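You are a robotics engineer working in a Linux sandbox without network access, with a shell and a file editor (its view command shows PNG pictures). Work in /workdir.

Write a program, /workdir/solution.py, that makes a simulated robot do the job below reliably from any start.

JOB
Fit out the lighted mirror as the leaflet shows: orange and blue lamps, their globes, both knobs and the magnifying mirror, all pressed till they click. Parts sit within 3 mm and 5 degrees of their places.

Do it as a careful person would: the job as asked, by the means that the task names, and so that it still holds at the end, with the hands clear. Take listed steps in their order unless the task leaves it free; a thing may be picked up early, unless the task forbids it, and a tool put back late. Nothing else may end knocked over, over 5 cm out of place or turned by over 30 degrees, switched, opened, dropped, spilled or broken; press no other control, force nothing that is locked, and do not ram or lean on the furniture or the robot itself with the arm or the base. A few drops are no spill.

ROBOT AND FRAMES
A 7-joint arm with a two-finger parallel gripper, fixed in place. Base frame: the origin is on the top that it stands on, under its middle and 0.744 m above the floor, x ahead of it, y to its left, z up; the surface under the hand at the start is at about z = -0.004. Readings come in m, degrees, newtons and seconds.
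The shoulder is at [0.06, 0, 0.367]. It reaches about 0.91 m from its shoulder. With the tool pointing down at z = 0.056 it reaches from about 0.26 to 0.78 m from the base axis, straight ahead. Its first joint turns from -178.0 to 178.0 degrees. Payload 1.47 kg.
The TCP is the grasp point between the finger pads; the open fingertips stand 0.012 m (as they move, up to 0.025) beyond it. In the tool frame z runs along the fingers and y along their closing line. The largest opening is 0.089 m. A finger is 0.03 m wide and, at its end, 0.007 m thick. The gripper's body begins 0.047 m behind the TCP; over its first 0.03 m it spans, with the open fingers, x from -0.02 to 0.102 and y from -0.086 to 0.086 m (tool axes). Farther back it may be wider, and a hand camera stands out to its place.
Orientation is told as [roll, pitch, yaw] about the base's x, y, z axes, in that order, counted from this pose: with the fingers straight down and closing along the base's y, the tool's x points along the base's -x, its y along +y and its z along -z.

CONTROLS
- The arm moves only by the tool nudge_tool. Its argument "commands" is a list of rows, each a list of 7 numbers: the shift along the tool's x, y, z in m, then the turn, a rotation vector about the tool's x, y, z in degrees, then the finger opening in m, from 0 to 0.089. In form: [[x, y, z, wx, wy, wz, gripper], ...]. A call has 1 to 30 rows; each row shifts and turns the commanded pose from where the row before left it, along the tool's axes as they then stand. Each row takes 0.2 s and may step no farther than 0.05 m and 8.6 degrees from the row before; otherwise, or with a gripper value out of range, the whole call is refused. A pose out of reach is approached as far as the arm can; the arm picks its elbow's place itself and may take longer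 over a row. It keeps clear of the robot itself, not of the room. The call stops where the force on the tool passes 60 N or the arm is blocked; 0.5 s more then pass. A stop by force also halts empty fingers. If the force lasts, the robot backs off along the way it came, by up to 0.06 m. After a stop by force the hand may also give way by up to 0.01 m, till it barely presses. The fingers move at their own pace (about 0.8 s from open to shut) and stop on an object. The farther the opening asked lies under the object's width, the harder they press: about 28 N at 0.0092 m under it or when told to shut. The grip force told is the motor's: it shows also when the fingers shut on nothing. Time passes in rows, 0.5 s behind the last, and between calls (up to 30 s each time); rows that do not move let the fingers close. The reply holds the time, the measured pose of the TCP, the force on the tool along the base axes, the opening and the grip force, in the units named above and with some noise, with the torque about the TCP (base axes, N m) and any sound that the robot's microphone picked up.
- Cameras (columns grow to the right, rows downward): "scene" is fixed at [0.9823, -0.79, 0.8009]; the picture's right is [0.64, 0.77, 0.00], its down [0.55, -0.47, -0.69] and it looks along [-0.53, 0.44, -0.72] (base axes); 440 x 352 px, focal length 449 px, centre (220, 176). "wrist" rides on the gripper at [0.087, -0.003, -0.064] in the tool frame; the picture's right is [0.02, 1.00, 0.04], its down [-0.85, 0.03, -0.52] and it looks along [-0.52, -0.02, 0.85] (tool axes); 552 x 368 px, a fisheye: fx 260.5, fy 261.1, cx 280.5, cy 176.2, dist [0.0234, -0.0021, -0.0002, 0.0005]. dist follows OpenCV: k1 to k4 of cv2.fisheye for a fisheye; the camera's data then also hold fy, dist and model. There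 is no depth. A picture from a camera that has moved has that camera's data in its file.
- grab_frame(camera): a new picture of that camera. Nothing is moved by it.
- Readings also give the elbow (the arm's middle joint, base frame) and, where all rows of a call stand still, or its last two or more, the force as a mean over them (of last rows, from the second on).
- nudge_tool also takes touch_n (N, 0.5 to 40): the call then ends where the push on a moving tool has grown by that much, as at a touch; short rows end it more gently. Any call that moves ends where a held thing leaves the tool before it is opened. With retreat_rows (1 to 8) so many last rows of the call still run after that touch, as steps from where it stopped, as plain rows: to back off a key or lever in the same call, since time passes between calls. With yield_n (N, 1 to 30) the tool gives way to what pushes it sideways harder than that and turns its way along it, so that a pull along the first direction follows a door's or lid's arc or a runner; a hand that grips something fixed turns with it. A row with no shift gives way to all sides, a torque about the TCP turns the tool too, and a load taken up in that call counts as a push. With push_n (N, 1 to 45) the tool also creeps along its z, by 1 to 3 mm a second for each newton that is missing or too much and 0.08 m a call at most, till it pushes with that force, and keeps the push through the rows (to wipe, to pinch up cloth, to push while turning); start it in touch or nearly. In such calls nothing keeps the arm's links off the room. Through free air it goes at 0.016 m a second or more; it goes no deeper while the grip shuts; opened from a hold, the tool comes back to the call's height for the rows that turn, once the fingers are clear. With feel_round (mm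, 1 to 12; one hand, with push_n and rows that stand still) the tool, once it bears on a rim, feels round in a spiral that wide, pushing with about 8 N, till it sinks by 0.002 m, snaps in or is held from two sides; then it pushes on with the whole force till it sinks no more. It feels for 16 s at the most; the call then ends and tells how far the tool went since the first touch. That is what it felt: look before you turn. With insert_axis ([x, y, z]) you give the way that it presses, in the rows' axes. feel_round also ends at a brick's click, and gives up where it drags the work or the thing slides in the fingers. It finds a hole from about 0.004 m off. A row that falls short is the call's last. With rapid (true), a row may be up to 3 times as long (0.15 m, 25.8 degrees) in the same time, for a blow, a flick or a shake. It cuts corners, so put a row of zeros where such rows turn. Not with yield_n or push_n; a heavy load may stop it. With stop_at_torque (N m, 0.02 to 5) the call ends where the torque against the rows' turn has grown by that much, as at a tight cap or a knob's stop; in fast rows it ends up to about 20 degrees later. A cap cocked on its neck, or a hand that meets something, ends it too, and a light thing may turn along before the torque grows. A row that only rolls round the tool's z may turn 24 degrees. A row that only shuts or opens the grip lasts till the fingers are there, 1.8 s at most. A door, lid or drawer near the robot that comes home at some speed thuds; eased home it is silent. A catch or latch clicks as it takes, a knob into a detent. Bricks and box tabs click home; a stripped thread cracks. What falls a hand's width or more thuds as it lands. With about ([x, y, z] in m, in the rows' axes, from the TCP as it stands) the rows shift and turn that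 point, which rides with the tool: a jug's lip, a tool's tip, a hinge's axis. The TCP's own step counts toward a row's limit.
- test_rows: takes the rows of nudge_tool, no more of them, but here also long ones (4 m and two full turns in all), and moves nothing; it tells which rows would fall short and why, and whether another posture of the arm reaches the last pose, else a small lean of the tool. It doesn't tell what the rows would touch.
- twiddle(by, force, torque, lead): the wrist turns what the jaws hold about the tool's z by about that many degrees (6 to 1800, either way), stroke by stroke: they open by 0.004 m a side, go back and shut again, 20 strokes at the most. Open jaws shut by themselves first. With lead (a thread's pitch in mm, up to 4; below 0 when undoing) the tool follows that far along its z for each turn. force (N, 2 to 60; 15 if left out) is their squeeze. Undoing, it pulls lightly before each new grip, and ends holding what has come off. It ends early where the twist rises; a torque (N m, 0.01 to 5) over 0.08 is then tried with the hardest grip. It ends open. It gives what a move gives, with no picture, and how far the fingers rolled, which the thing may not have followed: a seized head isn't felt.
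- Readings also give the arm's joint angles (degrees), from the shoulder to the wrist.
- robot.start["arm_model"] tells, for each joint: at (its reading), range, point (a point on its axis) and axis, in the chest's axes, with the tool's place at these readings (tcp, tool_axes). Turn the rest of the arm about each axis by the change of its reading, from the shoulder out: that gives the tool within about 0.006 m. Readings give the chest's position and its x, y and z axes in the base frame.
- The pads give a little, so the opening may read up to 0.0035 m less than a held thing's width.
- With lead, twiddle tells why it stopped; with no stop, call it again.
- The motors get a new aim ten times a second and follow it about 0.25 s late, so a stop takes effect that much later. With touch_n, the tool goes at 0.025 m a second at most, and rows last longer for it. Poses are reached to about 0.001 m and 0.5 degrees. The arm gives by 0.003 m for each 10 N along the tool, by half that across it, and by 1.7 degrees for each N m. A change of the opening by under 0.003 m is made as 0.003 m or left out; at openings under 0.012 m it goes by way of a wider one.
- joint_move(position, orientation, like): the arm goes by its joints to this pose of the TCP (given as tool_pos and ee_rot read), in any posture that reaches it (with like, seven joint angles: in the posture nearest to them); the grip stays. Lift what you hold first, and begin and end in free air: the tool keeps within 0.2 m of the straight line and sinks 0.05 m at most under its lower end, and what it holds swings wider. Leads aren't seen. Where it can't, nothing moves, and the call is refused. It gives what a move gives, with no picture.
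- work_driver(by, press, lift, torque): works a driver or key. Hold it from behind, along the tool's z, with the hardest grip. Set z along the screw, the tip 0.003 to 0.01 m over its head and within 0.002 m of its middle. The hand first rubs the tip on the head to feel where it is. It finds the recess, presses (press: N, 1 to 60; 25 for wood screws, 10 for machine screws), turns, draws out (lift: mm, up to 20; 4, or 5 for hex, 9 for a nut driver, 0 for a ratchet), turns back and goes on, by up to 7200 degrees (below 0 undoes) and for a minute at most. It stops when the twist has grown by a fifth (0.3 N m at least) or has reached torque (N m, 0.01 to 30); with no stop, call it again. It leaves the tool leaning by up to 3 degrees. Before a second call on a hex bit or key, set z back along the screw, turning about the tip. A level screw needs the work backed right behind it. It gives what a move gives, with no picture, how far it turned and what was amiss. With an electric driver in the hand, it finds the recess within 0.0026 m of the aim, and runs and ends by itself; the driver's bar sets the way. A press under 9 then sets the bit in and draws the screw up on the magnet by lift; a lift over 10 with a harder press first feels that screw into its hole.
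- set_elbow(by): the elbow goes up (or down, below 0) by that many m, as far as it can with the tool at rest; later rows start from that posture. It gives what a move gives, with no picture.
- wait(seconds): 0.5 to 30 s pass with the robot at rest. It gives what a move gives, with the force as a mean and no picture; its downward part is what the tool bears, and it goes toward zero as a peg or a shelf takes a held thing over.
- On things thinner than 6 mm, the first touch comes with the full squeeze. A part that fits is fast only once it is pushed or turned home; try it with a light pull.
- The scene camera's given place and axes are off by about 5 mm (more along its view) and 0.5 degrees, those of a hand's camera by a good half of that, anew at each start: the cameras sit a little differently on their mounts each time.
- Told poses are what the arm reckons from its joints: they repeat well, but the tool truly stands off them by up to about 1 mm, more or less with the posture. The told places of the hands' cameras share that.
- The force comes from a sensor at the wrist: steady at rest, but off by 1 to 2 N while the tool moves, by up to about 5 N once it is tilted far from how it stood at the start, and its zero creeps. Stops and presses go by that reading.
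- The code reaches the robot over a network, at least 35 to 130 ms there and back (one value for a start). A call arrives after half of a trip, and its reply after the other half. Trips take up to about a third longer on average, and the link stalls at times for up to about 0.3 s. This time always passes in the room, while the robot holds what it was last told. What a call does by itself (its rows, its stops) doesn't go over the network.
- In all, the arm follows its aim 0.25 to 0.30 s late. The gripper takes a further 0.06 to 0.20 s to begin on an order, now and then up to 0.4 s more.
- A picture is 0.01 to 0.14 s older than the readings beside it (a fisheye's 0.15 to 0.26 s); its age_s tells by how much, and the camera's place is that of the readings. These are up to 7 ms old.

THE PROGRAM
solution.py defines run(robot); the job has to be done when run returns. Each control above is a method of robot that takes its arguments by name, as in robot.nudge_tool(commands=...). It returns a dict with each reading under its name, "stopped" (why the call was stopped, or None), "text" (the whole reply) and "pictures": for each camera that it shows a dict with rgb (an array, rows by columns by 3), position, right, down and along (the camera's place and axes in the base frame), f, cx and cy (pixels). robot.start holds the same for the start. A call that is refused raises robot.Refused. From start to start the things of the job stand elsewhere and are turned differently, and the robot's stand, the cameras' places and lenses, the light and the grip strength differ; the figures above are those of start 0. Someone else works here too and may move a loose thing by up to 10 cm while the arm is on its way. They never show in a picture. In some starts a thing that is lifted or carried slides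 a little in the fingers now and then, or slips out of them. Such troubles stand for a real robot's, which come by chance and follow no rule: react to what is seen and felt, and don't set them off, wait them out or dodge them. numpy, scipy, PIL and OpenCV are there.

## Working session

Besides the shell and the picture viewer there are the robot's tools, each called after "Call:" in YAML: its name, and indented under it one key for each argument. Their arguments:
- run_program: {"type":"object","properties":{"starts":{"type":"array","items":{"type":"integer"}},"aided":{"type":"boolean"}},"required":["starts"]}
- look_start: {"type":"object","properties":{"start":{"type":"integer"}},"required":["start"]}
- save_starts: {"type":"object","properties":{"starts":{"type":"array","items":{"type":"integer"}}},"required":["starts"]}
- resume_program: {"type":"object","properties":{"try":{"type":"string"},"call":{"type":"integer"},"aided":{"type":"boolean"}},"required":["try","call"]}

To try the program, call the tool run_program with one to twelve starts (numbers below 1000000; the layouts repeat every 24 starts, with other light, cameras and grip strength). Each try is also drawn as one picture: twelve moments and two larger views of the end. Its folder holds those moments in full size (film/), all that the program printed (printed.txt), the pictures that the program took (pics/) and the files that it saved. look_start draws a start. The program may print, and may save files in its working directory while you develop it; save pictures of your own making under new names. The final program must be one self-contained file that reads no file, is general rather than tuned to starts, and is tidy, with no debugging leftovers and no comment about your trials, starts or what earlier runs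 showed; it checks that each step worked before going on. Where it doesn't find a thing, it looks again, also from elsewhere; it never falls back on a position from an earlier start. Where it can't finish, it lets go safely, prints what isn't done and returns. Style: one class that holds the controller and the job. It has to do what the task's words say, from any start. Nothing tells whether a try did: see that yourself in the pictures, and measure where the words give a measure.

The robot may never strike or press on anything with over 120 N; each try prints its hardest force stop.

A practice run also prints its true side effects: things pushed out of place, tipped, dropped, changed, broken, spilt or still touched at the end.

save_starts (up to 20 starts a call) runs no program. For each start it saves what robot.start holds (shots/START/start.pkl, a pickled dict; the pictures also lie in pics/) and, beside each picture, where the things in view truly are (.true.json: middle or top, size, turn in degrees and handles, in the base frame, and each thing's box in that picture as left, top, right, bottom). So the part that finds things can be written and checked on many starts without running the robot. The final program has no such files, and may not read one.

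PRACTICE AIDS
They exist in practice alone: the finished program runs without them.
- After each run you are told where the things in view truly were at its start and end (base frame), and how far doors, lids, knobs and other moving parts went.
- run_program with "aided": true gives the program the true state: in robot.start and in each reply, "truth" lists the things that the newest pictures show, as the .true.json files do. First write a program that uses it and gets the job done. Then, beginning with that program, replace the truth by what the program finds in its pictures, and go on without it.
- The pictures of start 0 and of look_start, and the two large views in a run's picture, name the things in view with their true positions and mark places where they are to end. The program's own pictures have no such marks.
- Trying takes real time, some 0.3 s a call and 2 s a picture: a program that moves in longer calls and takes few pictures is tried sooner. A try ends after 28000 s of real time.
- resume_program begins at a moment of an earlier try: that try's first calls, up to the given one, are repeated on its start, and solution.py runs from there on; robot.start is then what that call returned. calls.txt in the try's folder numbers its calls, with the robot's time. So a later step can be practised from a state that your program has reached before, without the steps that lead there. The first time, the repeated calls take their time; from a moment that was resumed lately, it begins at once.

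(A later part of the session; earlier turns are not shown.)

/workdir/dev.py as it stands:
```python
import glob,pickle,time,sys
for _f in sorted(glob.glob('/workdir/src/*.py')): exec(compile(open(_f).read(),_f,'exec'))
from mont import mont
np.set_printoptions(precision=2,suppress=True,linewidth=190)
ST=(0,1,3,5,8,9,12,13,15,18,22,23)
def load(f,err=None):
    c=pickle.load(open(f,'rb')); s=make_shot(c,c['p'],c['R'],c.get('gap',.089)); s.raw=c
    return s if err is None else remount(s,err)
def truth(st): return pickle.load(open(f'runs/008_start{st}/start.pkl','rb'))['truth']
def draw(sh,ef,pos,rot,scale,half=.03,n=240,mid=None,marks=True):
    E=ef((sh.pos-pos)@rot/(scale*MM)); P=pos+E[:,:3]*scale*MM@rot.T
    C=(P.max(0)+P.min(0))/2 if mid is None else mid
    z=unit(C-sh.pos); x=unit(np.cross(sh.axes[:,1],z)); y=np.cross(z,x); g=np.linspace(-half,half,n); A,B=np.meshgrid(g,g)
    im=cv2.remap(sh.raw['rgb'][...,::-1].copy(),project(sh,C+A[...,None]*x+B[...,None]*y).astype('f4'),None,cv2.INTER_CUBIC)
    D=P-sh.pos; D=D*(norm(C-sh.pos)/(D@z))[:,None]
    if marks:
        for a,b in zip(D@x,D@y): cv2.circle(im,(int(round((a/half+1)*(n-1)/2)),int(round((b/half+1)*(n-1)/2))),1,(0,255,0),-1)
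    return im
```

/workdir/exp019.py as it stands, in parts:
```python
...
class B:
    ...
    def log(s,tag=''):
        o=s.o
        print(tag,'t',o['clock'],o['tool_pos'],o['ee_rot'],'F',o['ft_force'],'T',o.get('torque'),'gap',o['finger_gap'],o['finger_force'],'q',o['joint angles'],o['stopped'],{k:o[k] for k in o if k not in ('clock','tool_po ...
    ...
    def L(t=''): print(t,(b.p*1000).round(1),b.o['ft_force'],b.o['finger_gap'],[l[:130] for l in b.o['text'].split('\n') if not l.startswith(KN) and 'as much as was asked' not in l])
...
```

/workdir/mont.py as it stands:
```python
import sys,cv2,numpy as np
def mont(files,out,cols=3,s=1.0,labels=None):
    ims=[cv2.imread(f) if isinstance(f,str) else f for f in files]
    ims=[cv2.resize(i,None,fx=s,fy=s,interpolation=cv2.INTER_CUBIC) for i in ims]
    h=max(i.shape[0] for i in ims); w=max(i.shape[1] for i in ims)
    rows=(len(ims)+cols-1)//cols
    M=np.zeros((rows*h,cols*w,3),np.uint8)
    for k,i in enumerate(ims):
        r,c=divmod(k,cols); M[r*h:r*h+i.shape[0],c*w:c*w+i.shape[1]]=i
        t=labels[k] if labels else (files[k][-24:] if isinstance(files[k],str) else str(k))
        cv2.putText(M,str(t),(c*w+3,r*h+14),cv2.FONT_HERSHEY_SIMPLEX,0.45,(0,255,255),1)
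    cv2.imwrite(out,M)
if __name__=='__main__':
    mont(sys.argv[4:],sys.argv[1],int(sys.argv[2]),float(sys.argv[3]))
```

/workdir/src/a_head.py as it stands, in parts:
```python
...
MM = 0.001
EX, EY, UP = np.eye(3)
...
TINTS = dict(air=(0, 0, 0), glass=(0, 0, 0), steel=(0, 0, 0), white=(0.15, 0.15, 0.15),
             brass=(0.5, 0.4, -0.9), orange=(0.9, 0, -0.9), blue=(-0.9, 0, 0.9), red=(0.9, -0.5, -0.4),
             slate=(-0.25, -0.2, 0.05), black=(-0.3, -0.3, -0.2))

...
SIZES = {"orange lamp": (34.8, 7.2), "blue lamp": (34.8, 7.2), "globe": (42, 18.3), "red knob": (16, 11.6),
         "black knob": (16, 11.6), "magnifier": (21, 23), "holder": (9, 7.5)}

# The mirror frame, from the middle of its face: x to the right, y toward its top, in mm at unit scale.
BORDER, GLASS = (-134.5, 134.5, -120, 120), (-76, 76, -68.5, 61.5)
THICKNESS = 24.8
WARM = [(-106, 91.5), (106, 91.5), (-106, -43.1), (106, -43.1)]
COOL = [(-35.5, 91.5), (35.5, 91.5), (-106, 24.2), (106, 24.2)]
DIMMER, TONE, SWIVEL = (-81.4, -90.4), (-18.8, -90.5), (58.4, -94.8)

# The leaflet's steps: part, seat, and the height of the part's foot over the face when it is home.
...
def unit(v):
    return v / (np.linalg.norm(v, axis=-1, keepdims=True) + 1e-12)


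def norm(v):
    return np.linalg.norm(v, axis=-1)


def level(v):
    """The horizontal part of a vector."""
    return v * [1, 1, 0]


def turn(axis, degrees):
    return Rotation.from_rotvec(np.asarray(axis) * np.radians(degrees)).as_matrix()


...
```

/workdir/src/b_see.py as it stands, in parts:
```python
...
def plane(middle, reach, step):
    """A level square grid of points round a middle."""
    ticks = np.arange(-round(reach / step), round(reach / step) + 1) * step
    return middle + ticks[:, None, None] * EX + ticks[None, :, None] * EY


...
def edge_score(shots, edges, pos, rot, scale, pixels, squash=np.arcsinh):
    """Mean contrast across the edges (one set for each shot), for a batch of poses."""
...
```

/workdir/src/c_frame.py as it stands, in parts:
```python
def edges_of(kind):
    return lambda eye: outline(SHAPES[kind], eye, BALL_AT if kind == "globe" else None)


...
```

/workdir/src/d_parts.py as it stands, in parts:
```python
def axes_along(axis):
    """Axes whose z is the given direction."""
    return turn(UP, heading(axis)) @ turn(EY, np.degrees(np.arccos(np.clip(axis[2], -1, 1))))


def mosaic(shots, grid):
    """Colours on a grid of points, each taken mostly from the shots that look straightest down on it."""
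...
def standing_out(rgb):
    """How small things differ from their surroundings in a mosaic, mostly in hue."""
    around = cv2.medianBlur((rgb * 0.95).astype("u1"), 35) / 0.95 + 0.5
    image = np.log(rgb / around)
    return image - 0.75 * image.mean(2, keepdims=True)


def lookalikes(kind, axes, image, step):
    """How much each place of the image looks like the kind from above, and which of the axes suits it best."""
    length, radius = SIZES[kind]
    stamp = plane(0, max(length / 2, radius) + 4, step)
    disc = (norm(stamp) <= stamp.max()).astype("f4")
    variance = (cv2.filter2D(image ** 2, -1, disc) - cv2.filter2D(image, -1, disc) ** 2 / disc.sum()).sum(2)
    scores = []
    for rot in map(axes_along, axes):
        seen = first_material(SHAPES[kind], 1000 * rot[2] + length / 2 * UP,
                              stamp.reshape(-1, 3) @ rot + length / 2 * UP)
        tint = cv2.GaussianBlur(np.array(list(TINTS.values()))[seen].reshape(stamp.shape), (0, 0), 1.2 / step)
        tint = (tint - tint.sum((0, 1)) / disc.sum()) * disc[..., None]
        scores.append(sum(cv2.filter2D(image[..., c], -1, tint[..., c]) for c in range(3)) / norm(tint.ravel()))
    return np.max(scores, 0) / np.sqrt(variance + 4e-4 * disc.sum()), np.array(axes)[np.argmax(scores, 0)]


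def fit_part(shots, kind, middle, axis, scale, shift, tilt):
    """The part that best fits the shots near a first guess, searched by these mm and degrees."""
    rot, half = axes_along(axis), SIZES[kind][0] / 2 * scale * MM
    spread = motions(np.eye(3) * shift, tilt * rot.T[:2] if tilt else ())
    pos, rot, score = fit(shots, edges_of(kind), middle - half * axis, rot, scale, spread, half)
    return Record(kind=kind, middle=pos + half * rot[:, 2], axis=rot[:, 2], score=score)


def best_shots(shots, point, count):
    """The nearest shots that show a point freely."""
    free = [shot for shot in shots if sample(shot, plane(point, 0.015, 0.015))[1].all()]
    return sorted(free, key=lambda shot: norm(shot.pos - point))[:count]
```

View /workdir/v/a.png

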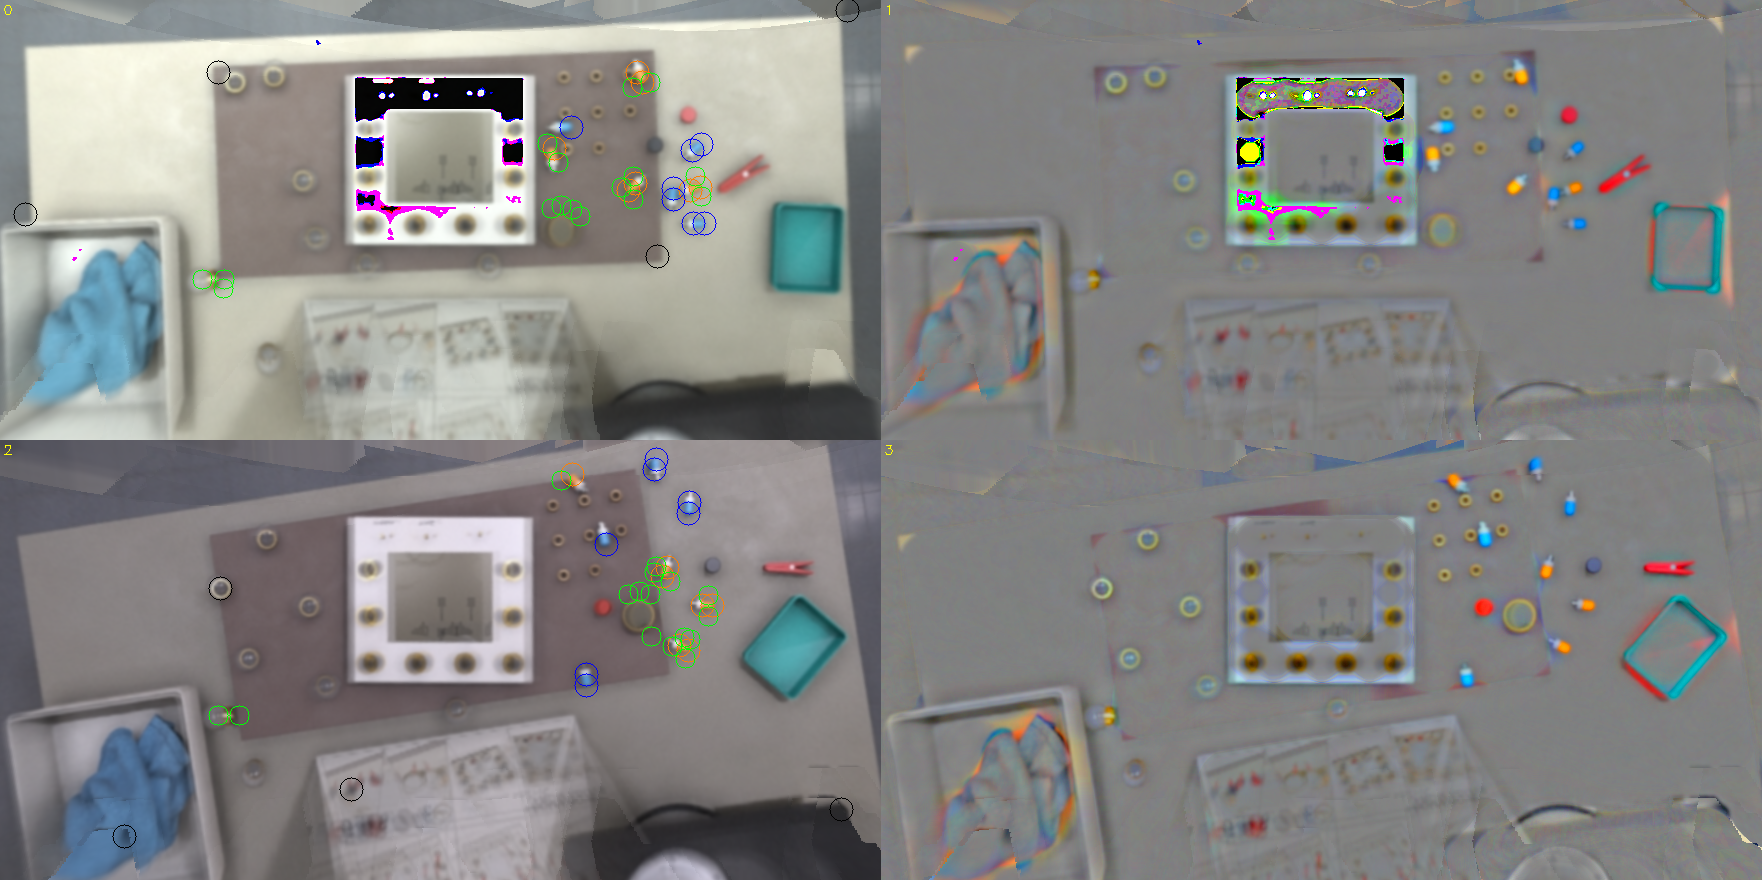

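```bash
cd /workdir && python3 - <<'EOF'
s=open('src/a_head.py').read()
s=s.replace('black=(-0.3, -0.3, -0.2)','black=(-0.45, -0.3, -0.15)')
s=s.replace('''"holder": (9, 7.5)}
''','''"holder": (9, 7.5)}

# The spots that give things away from above, plainest first: kind, material, inner and outer radius,
# the spot's place along the thing's axis, and the least likeness that is worth a closer fit.
SPOTS = [("red knob", "red", 0, 11, 8, 0.6), ("orange lamp", "orange", 0, 8, 25, 0.55),
         ("blue lamp", "blue", 0, 8, 25, 0.55), ("magnifier", "brass", 19, 23, 16, 0.22),
         ("globe", "brass", 11, 14, 5, 0.18), ("holder", "brass", 5, 8, 5, 0.18),
         ("black knob", "black", 0, 11, 8, 0.4), ("globe", "brass", 0, 9, 6, 0.45)]
''')
open('src/a_head.py','w').write(s)
s=open('src/d_parts.py').read()
i=s.index('def lookalikes'); j=s.index('def fit_part')
s=s[:i]+'''def likeness(image, material, inner, outer, step):
    """How much each place of the image looks like a ring or disc of the material."""
    radius = norm(plane(0, outer + 4, step))
    window = (radius <= outer + 4).astype("f4")
    spot = cv2.GaussianBlur(((radius >= inner) & (radius <= outer)).astype("f4"), (0, 0), 1.2 / step)
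    spot = (spot - spot.sum() / window.sum()) * window
    tint = unit(TINTS[material] - 0.75 * np.mean(TINTS[material], keepdims=True))
    variance = (cv2.filter2D(image ** 2, -1, window) - cv2.filter2D(image, -1, window) ** 2 / window.sum()).sum(2)
    return cv2.filter2D(image @ tint, -1, spot) / norm(spot.ravel()) / np.sqrt(variance + 4e-4 * window.sum())


'''+s[j:]+'''

def part_at(shots, kind, ground, along, scale):
    """The best fit of a thing that stands or lies with its spot over a point of the ground."""
    length, radius = np.multiply(SIZES[kind], scale * MM)
    poses = [(ground + length / 2 * UP, UP)]
    for yaw in range(0, 360, 20) if kind not in ("holder", "magnifier") else ():
        axis = turn(UP, yaw) @ EX
        poses.append((ground + radius * UP + (length / 2 - along * scale * MM) * axis, axis))
    jitter, trials = plane(0, 3 * MM, 1.5 * MM).reshape(-1, 3), []
    for middle, axis in poses:
        pos, rot = middle - length / 2 * axis, axes_along(axis)
        edges = [edges_of(kind)((shot.pos - pos) @ rot / (scale * MM)) for shot in shots[:2]]
        scores = edge_score(shots, edges, pos + jitter, rot[None], scale, 2)
        trials.append((scores.max(), middle + jitter[scores.argmax()], axis))
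    parts = [fit_part(shots, kind, *trials[0][1:], scale, (2, 2, 4), 0)]
    parts[0].score += 0.04
    for score, middle, axis in sorted(trials[1:], key=lambda trial: -trial[0])[:2]:
        parts.append(fit_part(shots, kind, middle, axis, scale, (2, 2, 4), 10))
    return max((part for part in parts if part is parts[0] or part.axis[2] < 0.7), key=lambda part: part.score)


def core(part, scale):
    """A few points down the middle of a part."""
    length, radius = SIZES[part.kind]
    return part.middle + np.linspace(-1, 1, 5)[:, None] * max(0, length / 2 - 0.6 * radius) * scale * MM * part.axis


def find_parts(shots, grid, allowed, scale):
    """The things that lie on the allowed places of a grid of ground points."""
    image, step = standing_out(mosaic(shots, grid + 7 * MM * UP)), norm(grid[1, 0, :2] - grid[0, 0, :2])
    parts, allowed = [], allowed.copy()
    for kind, material, inner, outer, along, least in SPOTS:
        like = likeness(image, material, inner, outer, step / MM / scale)
        peaks = np.argwhere((like == ndimage.maximum_filter(like, 9)) & (like > least) & allowed)
        for peak in sorted(map(tuple, peaks), key=lambda peak: -like[peak])[:16 if inner else 7]:
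            views = best_shots(shots, grid[peak], 4)
            if len(views) < 2 or not allowed[peak]:
                continue
            part = part_at(views, kind, grid[peak], along, scale)
            part.like = like[peak]
            if part.score > 0.55:
                parts.append(part)
                if part.score > 0.7:
                    allowed &= norm(level(grid[:, :, None] - core(part, scale))).min(2) > (SIZES[kind][1] + 2) * MM
    return parts
'''
open('src/d_parts.py','w').write(s)
EOF
cat > t11.py <<'EOF'
from dev import *
cal=pickle.load(open('cal2.pkl','rb')); res={}; cloud=pickle.load(open('cloud.pkl','rb'))
for st in [int(a) for a in sys.argv[2:]]:
    t=time.time(); err,F=cal[st]; sc=F.scale; mat=F.pos[2]-.0248*sc
    S=[load(f'runs/008_start{st}/s{i}{j}.pkl',err) for j in range(3) for i in range(3)]
    g=np.array([F.pos[0],F.pos[1],mat-.004])+plane(0,.66,.0015)[:,280:720]@F.rot.T
    tall=cKDTree(cloud[st][cloud[st][:,2]>mat+.055][:,:2])
    ok=~(abs((g-F.pos)@F.rot)[...,:2]<[.135,.12]).all(-1)&(tall.query(g[...,:2],distance_upper_bound=.01)[0]>.008)
    res[st]=find_parts(S,g,ok,sc),mosaic(S,g+.007*UP).clip(0,255).astype('u1'),g[0,0],F; print(round(time.time()-t),end=' ')
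pickle.dump(res,open(sys.argv[1],'wb'))
EOF
export OMP_NUM_THREADS=1; python3 t11.py d1.pkl 0 1 3 5 8 9 & python3 t11.py d2.pkl 12 13 15 18 22 23; wait
cat > t12.py <<'EOF'
from dev import *
res={**pickle.load(open('d1.pkl','rb')),**pickle.load(open('d2.pkl','rb'))}
for kind in SIZES:
    print(kind); L=[]
    for st,(out,M,g0,F) in res.items():
        T=[t for t in truth(st) if t['name']==dict(globe='lamp globe').get(kind,kind.replace('orange','warm').replace('blue','cool'))]
        P=sorted([p for p in out if p.kind==kind],key=lambda p:-p.score)
        hit=[any(norm(p.middle[:2]-t['centre'][:2])<.006 and (t['tilt']<30)==(p.axis[2]>.8) for t in T) for p in P]
        L.append('%d: '%st+('%d/%d min %d '%(sum(hit),len(T),100*min([p.score for p,h in zip(P,hit) if h],default=0)) if T else '')+' '.join('%d%s%d'%(p.like*100,'|' if p.axis[2]>.8 else '_',p.score*100) for p,h in list(zip(P,hit))[6 if kind=='holder' else 0:] if not h))
    print('  '+'; '.join(L))
EOF
python3 t12.py
```

```text
17 16 15 18 16 17 16 17 16 18 14 18 orange lamp
  0: 1/4 min 93 77|94 84|91 60|70 60|69; 1: 3/4 min 90 82|96; 3: 1/4 min 90 79|97 84|93 59|73 65|70; 5: 1/4 min 80 85|99 83|94 85|89; 8: 2/4 min 86 81|98 79|90; 9: 2/4 min 88 80|96 82|88 56_60; 12: 3/4 min 89 81|86 60|57 56|56; 13: 2/4 min 90 82|94 64|90 83|82 62|72; 15: 1/4 min 84 76|91 80|90 87|80 60|66 60|63; 18: 1/4 min 93 56_74 57|57 67|55; 22: 0/4 min 0 84|93 83|76 61_70 65_69 58|59; 23: 1/4 min 91 84|87 86|83 87|83
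blue lamp
  0: 1/4 min 84 76|96 88|77 77_74 90|73 71_60 67|59; 1: 2/4 min 88 85|92 87|77 81_75 75|70 73|61; 3: 1/4 min 80 89|84 89|78 81|76 81_73 80|71 77|70; 5: 0/4 min 0 74|98 80|92 79|91 87|87 76_73 75_68 71_66; 8: 1/4 min 83 82|91 86|80 86|79 74_75 77_74 74_67; 9: 3/4 min 86 80|95 74_73 68_67 68|63; 12: 3/4 min 73 90|83 68_76 71_71 70_59; 13: 3/4 min 85 80|86 77|72 71|63 72|60; 15: 1/4 min 77 83|91 81|90 86|84 70_73 78|68 70|61; 18: 1/4 min 90 68|97 79|86 76_80 70_77 70|72 66_65; 22: 2/4 min 82 74|97 77|88 68_65 70|61 66|56; 23: 1/4 min 90 79|95 75|91 87|82 71_74 70_73 67|63
globe
  0: 4/7 min 66 38|55; 1: 5/7 min 55 49|56 46|55; 3: 3/7 min 55 20_59 36|56; 5: 4/7 min 63 50|76 49_63 48|55; 8: 5/7 min 61 48|71; 9: 6/7 min 67 44|69; 12: 3/7 min 65 60_70 45_68; 13: 3/7 min 59 37|67 54_56; 15: 5/7 min 55 35|59 48|55; 18: 4/7 min 59 46|75 53_60; 22: 6/7 min 62 36|83 45_59; 23: 5/7 min 63 39|69
red knob
  0: 91|99 65|92 61|87; 1: 70|96; 3: 81|98 60|96 63|94 60|90; 5: 89|98 61|93 65|93; 8: 71|99; 9: 94|97 66_90 64_76 67_66 67_62; 12: 91|99; 13: 77|98 66|93 62_69; 15: 94|99 60|93 65|93; 18: 91|98 63|95 60|95 60|93 60_69; 22: 71|99 61|95 60|94 60|92 68|61 65_56; 23: 92|98 60|94 66|92 64|55
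black knob
  0: 74|92 54_83 59|82 62|76 60_60; 1: 78|98 61_90 57_82 64|81 54|72; 3: 78|98 59_90 55|84 63|81 60_76 51_61; 5: 68|96 63|82 56_81 62|76 53|75 57|68 63_58; 8: 82|95 48_80 57|73 56_69 57_68 52|68; 9: 70_93 59_83 59_80 48|78 49_71 46_69 49_60; 12: 61|88 73_86 57_78 60|76 53|57; 13: 85|98 60_87 62|87 50_70 52|70 53|67 51_57; 15: 79|99 58_82 58|75 53|68 65|68; 18: 52_88 62_81 52_72; 22: 73|98 61|80 59|64 52_61; 23: 53_89 58|80 55_79 60|75 49|72
magnifier
  0: 39|72; 1: 45|70; 3: 50|81; 5: 63|89; 8: 49|89; 9: 42|73; 12: 38|82; 13: 63|78; 15: 38|71; 18: 55|88; 22: 37|76; 23: 48|81
holder
  0: 26|75; 1: 33|79; 3: 21|62 21|55; 5: 36|90 42|88; 8: 21|84 24|79; 9: 31|86 21|72 19|69 20|62; 12: 38|75 34|69; 13: 33|80 31|80 23|60 24|60; 15: 25|76 25|57; 18: 34|87 33|85 24|58; 22: 40|89 32|88 32|80 20|68; 23: 35|86 35|85 28|73 25|55
```

```bash
cd /workdir && cat > t13.py <<'EOF'
from dev import *
res={**pickle.load(open('d1.pkl','rb')),**pickle.load(open('d2.pkl','rb'))}; ims=[]
COL={'orange lamp':(0,128,255),'blue lamp':(255,0,0),'black knob':(0,0,0),'globe':(0,255,0),'red knob':(0,0,255),'magnifier':(255,0,255),'holder':(0,255,255)}
for st in map(int,sys.argv[1:]):
    out,M,g0,F=res[st]; im=M.transpose(1,0,2)[...,::-1].copy(); px=lambda p:tuple(int(x) for x in ((p-g0)@F.rot/.0015)[:2])
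    for p in out:
        cv2.circle(im,px(p.middle),int(max(SIZES[p.kind][1],SIZES[p.kind][0]/2)/1.5+3),COL[p.kind],1); cv2.line(im,px(p.middle+p.axis*.02),px(p.middle+p.axis*.035),COL[p.kind],1)
        if p.kind!='holder': cv2.putText(im,'%d'%(p.score*100),px(p.middle+F.rot@[.022,0,0]),0,.35,COL[p.kind])
    ims+=[im]
mont(ims,'v/a.png',2,1,sys.argv[1:])
EOF
python3 t13.py 3 12 18 23
```

```text
(no output)
```

View /workdir/v/a.png

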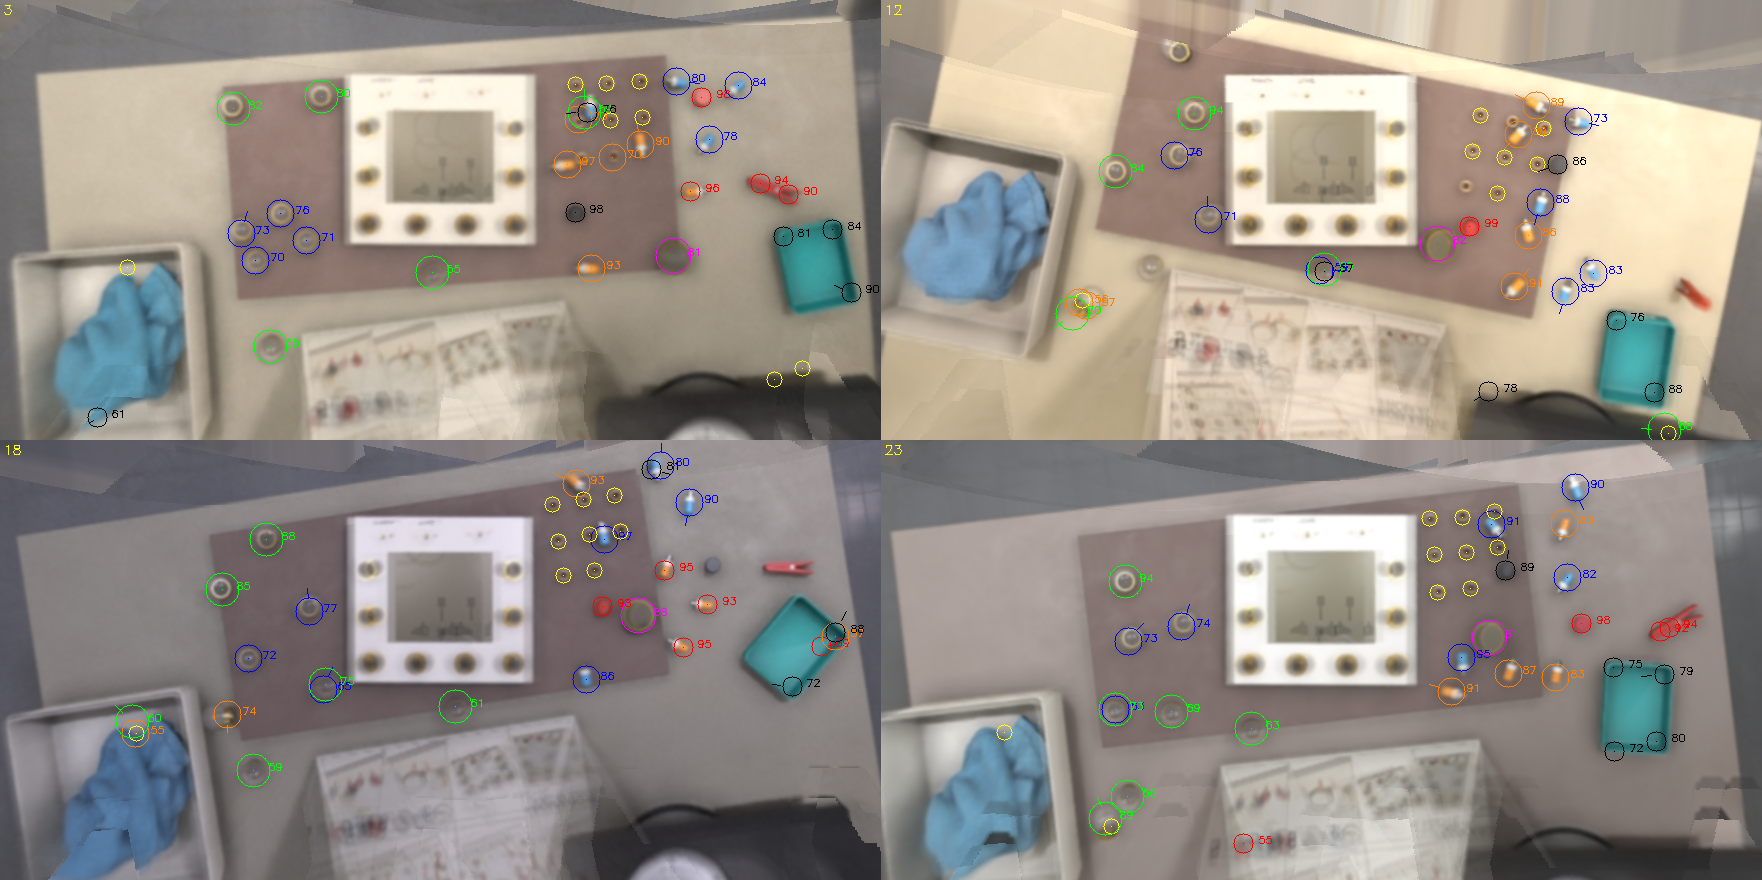

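```bash
cd /workdir && cat > t14.py <<'EOF'
from dev import *
res={**pickle.load(open('d1.pkl','rb')),**pickle.load(open('d2.pkl','rb'))}
A={}
for st,(out,M,g0,F) in res.items():
    B=cv2.GaussianBlur(M.astype('f4'),(0,0),2); D=standing_out(M.astype('f4')+.1)
    def col(ij): c=np.log(B[ij]); return [c[0]-c[1],c[1]-c[2],cv2.GaussianBlur(D,(0,0),2)[ij].mean()*4]
    px=lambda p:np.round(((np.array(p)-g0)@F.rot/.0015)[:2]).astype(int)
    for t in truth(st):
        if t['name'].endswith('lamp') or t['tilt']>70:
            m={'warm':'orange','cool':'blue','lamp':'brass'}[t['name'][:4]]; L=likeness(D,m,0,8,1.5); i,j=px(t['centre']); W=L[i-12:i+13,max(0,j-12):j+13]; a,b=np.unravel_index(W.argmax(),W.shape)
            A.setdefault(m,[]).append(col((i-12+a,max(0,j-12)+b))+[W.max()])
    for m in ('red','black'):
        L=likeness(D,m,0,11,1.5); L[:540]=0
        if m=='black':
            C=np.log(B); L[(abs(C[...,0]-C[...,1])>.22)|(abs(C[...,1]-C[...,2])>.3)]=0
        pk=np.argwhere(L==ndimage.maximum_filter(L,15)); pk=pk[np.argsort(-L[tuple(pk.T)])][:3]
        A.setdefault(m,[]).append(col(tuple(pk[0]))+[L.max()])
        if m=='black': print(st,[(p.tolist(),np.array(col(tuple(p))+[L[tuple(p)]])) for p in pk[:2]])
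for m,v in A.items(): print(m,np.percentile(v,[0,50,100],axis=0).T.round(2).tolist())
EOF
python3 t14.py | sed 's/, dtype=float32//g; s/array//g'
```

```text
0 [([654, 145], ([-0.04, -0.04, -0.23,  0.73])), ([561, 231], ([0.02, 0.13, 0.04, 0.57]))]
1 [([699, 179], ([-0.  , -0.05, -0.51,  0.78])), ([776, 439], ([ 0.01,  0.01, -0.59,  0.6 ]))]
3 [([575, 213], ([ 0.04, -0.02, -0.38,  0.78])), ([828, 8], ([ 0.01,  0.01, -0.29,  0.58]))]
5 [([717, 152], ([-0.01, -0.07, -0.23,  0.65])), ([712, 192], ([ 0.02,  0.13, -0.21,  0.48]))]
8 [([644, 184], ([-0.04, -0.12, -0.34,  0.82])), ([636, 127], ([0.01, 0.04, 0.  , 0.5 ]))]
9 [([607, 154], ([ 0.05, -0.06, -0.28,  0.73])), ([824, 367], ([-0.01, -0.01, -0.17,  0.45]))]
12 [([677, 164], ([ 0.06,  0.01, -0.19,  0.72])), ([601, 403], ([ 0.09,  0.09, -0.34,  0.56]))]
13 [([631, 198], ([ 0.06, -0.07, -0.44,  0.85])), ([688, 163], ([ 0.1 ,  0.12, -0.18,  0.52]))]
15 [([635, 236], ([ 0.04, -0.01, -0.58,  0.8 ])), ([562, 234], ([0.07, 0.21, 0.02, 0.49]))]
18 [([642, 179], ([0.06, 0.06, 0.  , 0.49])), ([579, 0], ([ 0.01, -0.11, -0.18,  0.48]))]
22 [([660, 129], ([-0.09, -0.1 , -0.55,  0.74])), ([807, 28], ([-0.11, -0.08, -0.12,  0.57]))]
23 [([611, 199], ([0.05, 0.12, 0.04, 0.58])), ([624, 131], ([-0.  , -0.04, -0.16,  0.52]))]
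orange [[0.21, 0.36, 0.41], [0.45, 0.61, 0.83], [-0.17, 0.14, 0.28], [0.71, 0.83, 0.91]]
blue [[-0.55, -0.39, -0.29], [-0.32, -0.23, -0.15], [-0.15, 0.11, 0.38], [0.68, 0.82, 0.9]]
brass [[0.05, 0.15, 0.2], [0.26, 0.39, 0.49], [-0.4, -0.3, -0.05], [0.41, 0.62, 0.67]]
red [[0.56, 0.82, 1.06], [-0.25, -0.04, 0.17], [-0.57, -0.07, 0.23], [0.7, 0.9, 0.95]]
black [[-0.09, 0.04, 0.06], [-0.12, -0.04, 0.12], [-0.58, -0.31, 0.04], [0.49, 0.74, 0.85]]
```

```bash
cd /workdir && python3 - <<'EOF'
s=open('src/a_head.py').read()
s=s.replace('black=(-0.45, -0.3, -0.15)','black=(-0.3, -0.2, -0.15)')
i=s.index('# The spots that'); j=s.index('# The mirror frame')
s=s[:i]+'''# The spots that give things away from above, plainest first: kind, material, inner and outer radius,
# the spot's place along the thing's axis, and the least likeness that is worth a closer fit.
SPOTS = [("red knob", "red", 0, 11, 8, 0.5), ("orange lamp", "orange", 0, 8, 25, 0.5),
         ("blue lamp", "blue", 0, 8, 25, 0.5), ("magnifier", "brass", 19, 23, 16, 0.22),
         ("globe", "brass", 11, 14, 5, 0.18), ("holder", "brass", 5, 8, 5, 0.15),
         ("black knob", "black", 0, 11, 8, 0.3), ("globe", "brass", 0, 9, 6, 0.35)]

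# Bounds on log(red / green) and log(green / blue) in the middle of a full spot.
HUES = dict(red=((0.45, -0.4), (2, 0.35)), orange=((0.18, 0.38), (1, 2)), blue=((-1.2, -0.8), (-0.2, -0.1)),
            black=((-0.17, -0.3), (0.17, 0.1)), brass=((-0.05, 0.18), (0.32, 1)))

'''+s[j:]
open('src/a_head.py','w').write(s)
s=open('src/d_parts.py').read()
s=s.replace('''    parts = [fit_part(shots, kind, *trials[0][1:], scale, (2, 2, 4), 0)]
    parts[0].score += 0.04
    for score, middle, axis in sorted(trials[1:], key=lambda trial: -trial[0])[:2]:
        parts.append(fit_part(shots, kind, middle, axis, scale, (2, 2, 4), 10))
    return max((part for part in parts if part is parts[0] or part.axis[2] < 0.7), key=lambda part: part.score)
''','''    standing = fit_part(shots, kind, *trials[0][1:], scale, (2, 2, 4), 0)
    lying = [fit_part(shots, kind, middle, axis, scale, (2, 2, 4), 10)
             for _, middle, axis in sorted(trials[1:], key=lambda trial: -trial[0])[:2]]
    odds = -0.3 if "lamp" in kind else 0.1 if "knob" in kind else 0.03
    return max([standing] + lying, key=lambda part: part.score + odds * (part is standing))
''')
i=s.index('def find_parts')
s=s[:i]+'''def find_parts(shots, grid, allowed, scale):
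    """The things that lie on the allowed places of a grid of ground points, surest first."""
    rgb, step = mosaic(shots, grid + 7 * MM * UP), norm(grid[1, 0, :2] - grid[0, 0, :2])
    image, hues = standing_out(rgb), -np.diff(np.log(cv2.GaussianBlur(rgb, (0, 0), 2)))
    fits, parts = [], []
    for kind, material, inner, outer, along, least in SPOTS:
        like = likeness(image, material, inner, outer, step / MM / scale)
        hue_fits = (inner > 0) | ((hues > HUES[material][0]) & (hues < HUES[material][1])).all(2)
        peaks = np.argwhere((like == ndimage.maximum_filter(like, 9)) & (like > least) & allowed & hue_fits)
        for peak in sorted(map(tuple, peaks), key=lambda peak: -like[peak])[:20 if material == "brass" else 8]:
            views = best_shots(shots, grid[peak], 4)
            if len(views) > 1 and not any(part.score > 0.8 and norm(level(core(part, scale) - grid[peak])).min()
                                          < 0.8 * SIZES[part.kind][1] * MM for part in fits):
                fits.append(part_at(views, kind, grid[peak], along, scale))
                fits[-1].like = like[peak]
    for part in sorted(fits, key=lambda part: -part.score):
        if part.score > 0.5 and all(norm(core(part, scale)[:, None] - core(other, scale)).min()
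                                    > 0.6 * (SIZES[part.kind][1] + SIZES[other.kind][1]) * MM for other in parts):
            parts.append(part)
    return parts
'''
open('src/d_parts.py','w').write(s)
EOF
export OMP_NUM_THREADS=1; python3 t11.py d1.pkl 0 1 3 5 8 9 & python3 t11.py d2.pkl 12 13 15 18 22 23; wait; python3 t12.py
```

```text
13 13 18 13 11 12 14 16 15 13 11 11 orange lamp
  0: 4/4 min 78 ; 1: 4/4 min 90 ; 3: 4/4 min 81 ; 5: 4/4 min 80 ; 8: 4/4 min 86 ; 9: 4/4 min 88 ; 12: 4/4 min 86 ; 13: 4/4 min 78 ; 15: 4/4 min 77 ; 18: 4/4 min 79 ; 22: 3/4 min 81 ; 23: 4/4 min 78 
blue lamp
  0: 4/4 min 72 54_50; 1: 4/4 min 73 ; 3: 4/4 min 72 57_61 53_54; 5: 4/4 min 79 ; 8: 4/4 min 75 ; 9: 4/4 min 86 ; 12: 4/4 min 73 61_62; 13: 4/4 min 84 52_50; 15: 4/4 min 77 ; 18: 3/4 min 79 76_80; 22: 4/4 min 82 ; 23: 4/4 min 81 
globe
  0: 5/7 min 62 38|51; 1: 7/7 min 50 58|87; 3: 7/7 min 51 36|52; 5: 5/7 min 59 50|72; 8: 7/7 min 57 48|67; 9: 7/7 min 63 41_69 44|65; 12: 5/7 min 61 60_70; 13: 5/7 min 55 37|63 42_56; 15: 6/7 min 51 35|55; 18: 7/7 min 55 46|71; 22: 6/7 min 58 36|79 51_62 78_55 18_52; 23: 7/7 min 59 39|65
red knob
  0: 91|95 65|88 59|88; 1: 55|94 70|92; 3: 81|94 57|91 60|86; 5: 89|94 61|89 65|89 51|84; 8: 71|95 59|90 59|87; 9: 94|93 52_92 66_90; 12: 91|95; 13: 77|94 58|91 53|90 66|89; 15: 94|95 56|91 60|89; 18: 91|94 58|91 57|91; 22: 71|95 60|90; 23: 92|94 60|90 66|88 52|86
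black knob
  0: 71|84 59|58 54|56; 1: 83|94 58|50; 3: 80|94; 5: 61|89 58|70 57|67 51_57; 8: 82|88; 9: 70|81 47|66; 12: 60_77 68|74; 13: 87|94 57|64 66|62 54|60 49|54; 15: 84|95 58|61 52|54; 18: 50|51; 22: 79|94; 23: 51_84 53|55
magnifier
  0: 39|68; 1: 45|66; 3: 50|77; 5: 63|85; 8: 49|85; 9: ; 12: 38|78; 13: 63|74; 15: 38|67; 18: 55|84; 22: 37|72; 23: 48|77
holder
  0: 37|74 26|71; 1: 33|75; 3: 45|74 27|70 25|50; 5: 36|86 42|84; 8: 21|80 24|75 23|50; 9: 31|82; 12: 38|71 34|65; 13: 33|76 31|76 23|56 22|50; 15: 25|72 25|53; 18: 34|83 25|82 33|81; 22: 40|85 32|84 24|78 32|76 21|71; 23: 35|82 35|81 25|51
```

```bash
cd /workdir && ls && wc -l src/*.py
```

```text
base.py
cal.pkl
cal2.pkl
cloud.pkl
d1.pkl
d2.pkl
dev.py
exp012.py
exp019.py
fitlib.py
gv.py
kin.py
mont.py
pics
runs
shots
solution.py
src
start0
t1.py
t10.py
t11.py
t12.py
t13.py
t14.py
t2.py
t3.py
t4.py
t5.py
t6.py
t7.py
t8.py
t9.py
up.py
v
vis.py
  106 src/a_head.py
  131 src/b_see.py
   88 src/c_frame.py
   95 src/d_parts.py
  420 total
```

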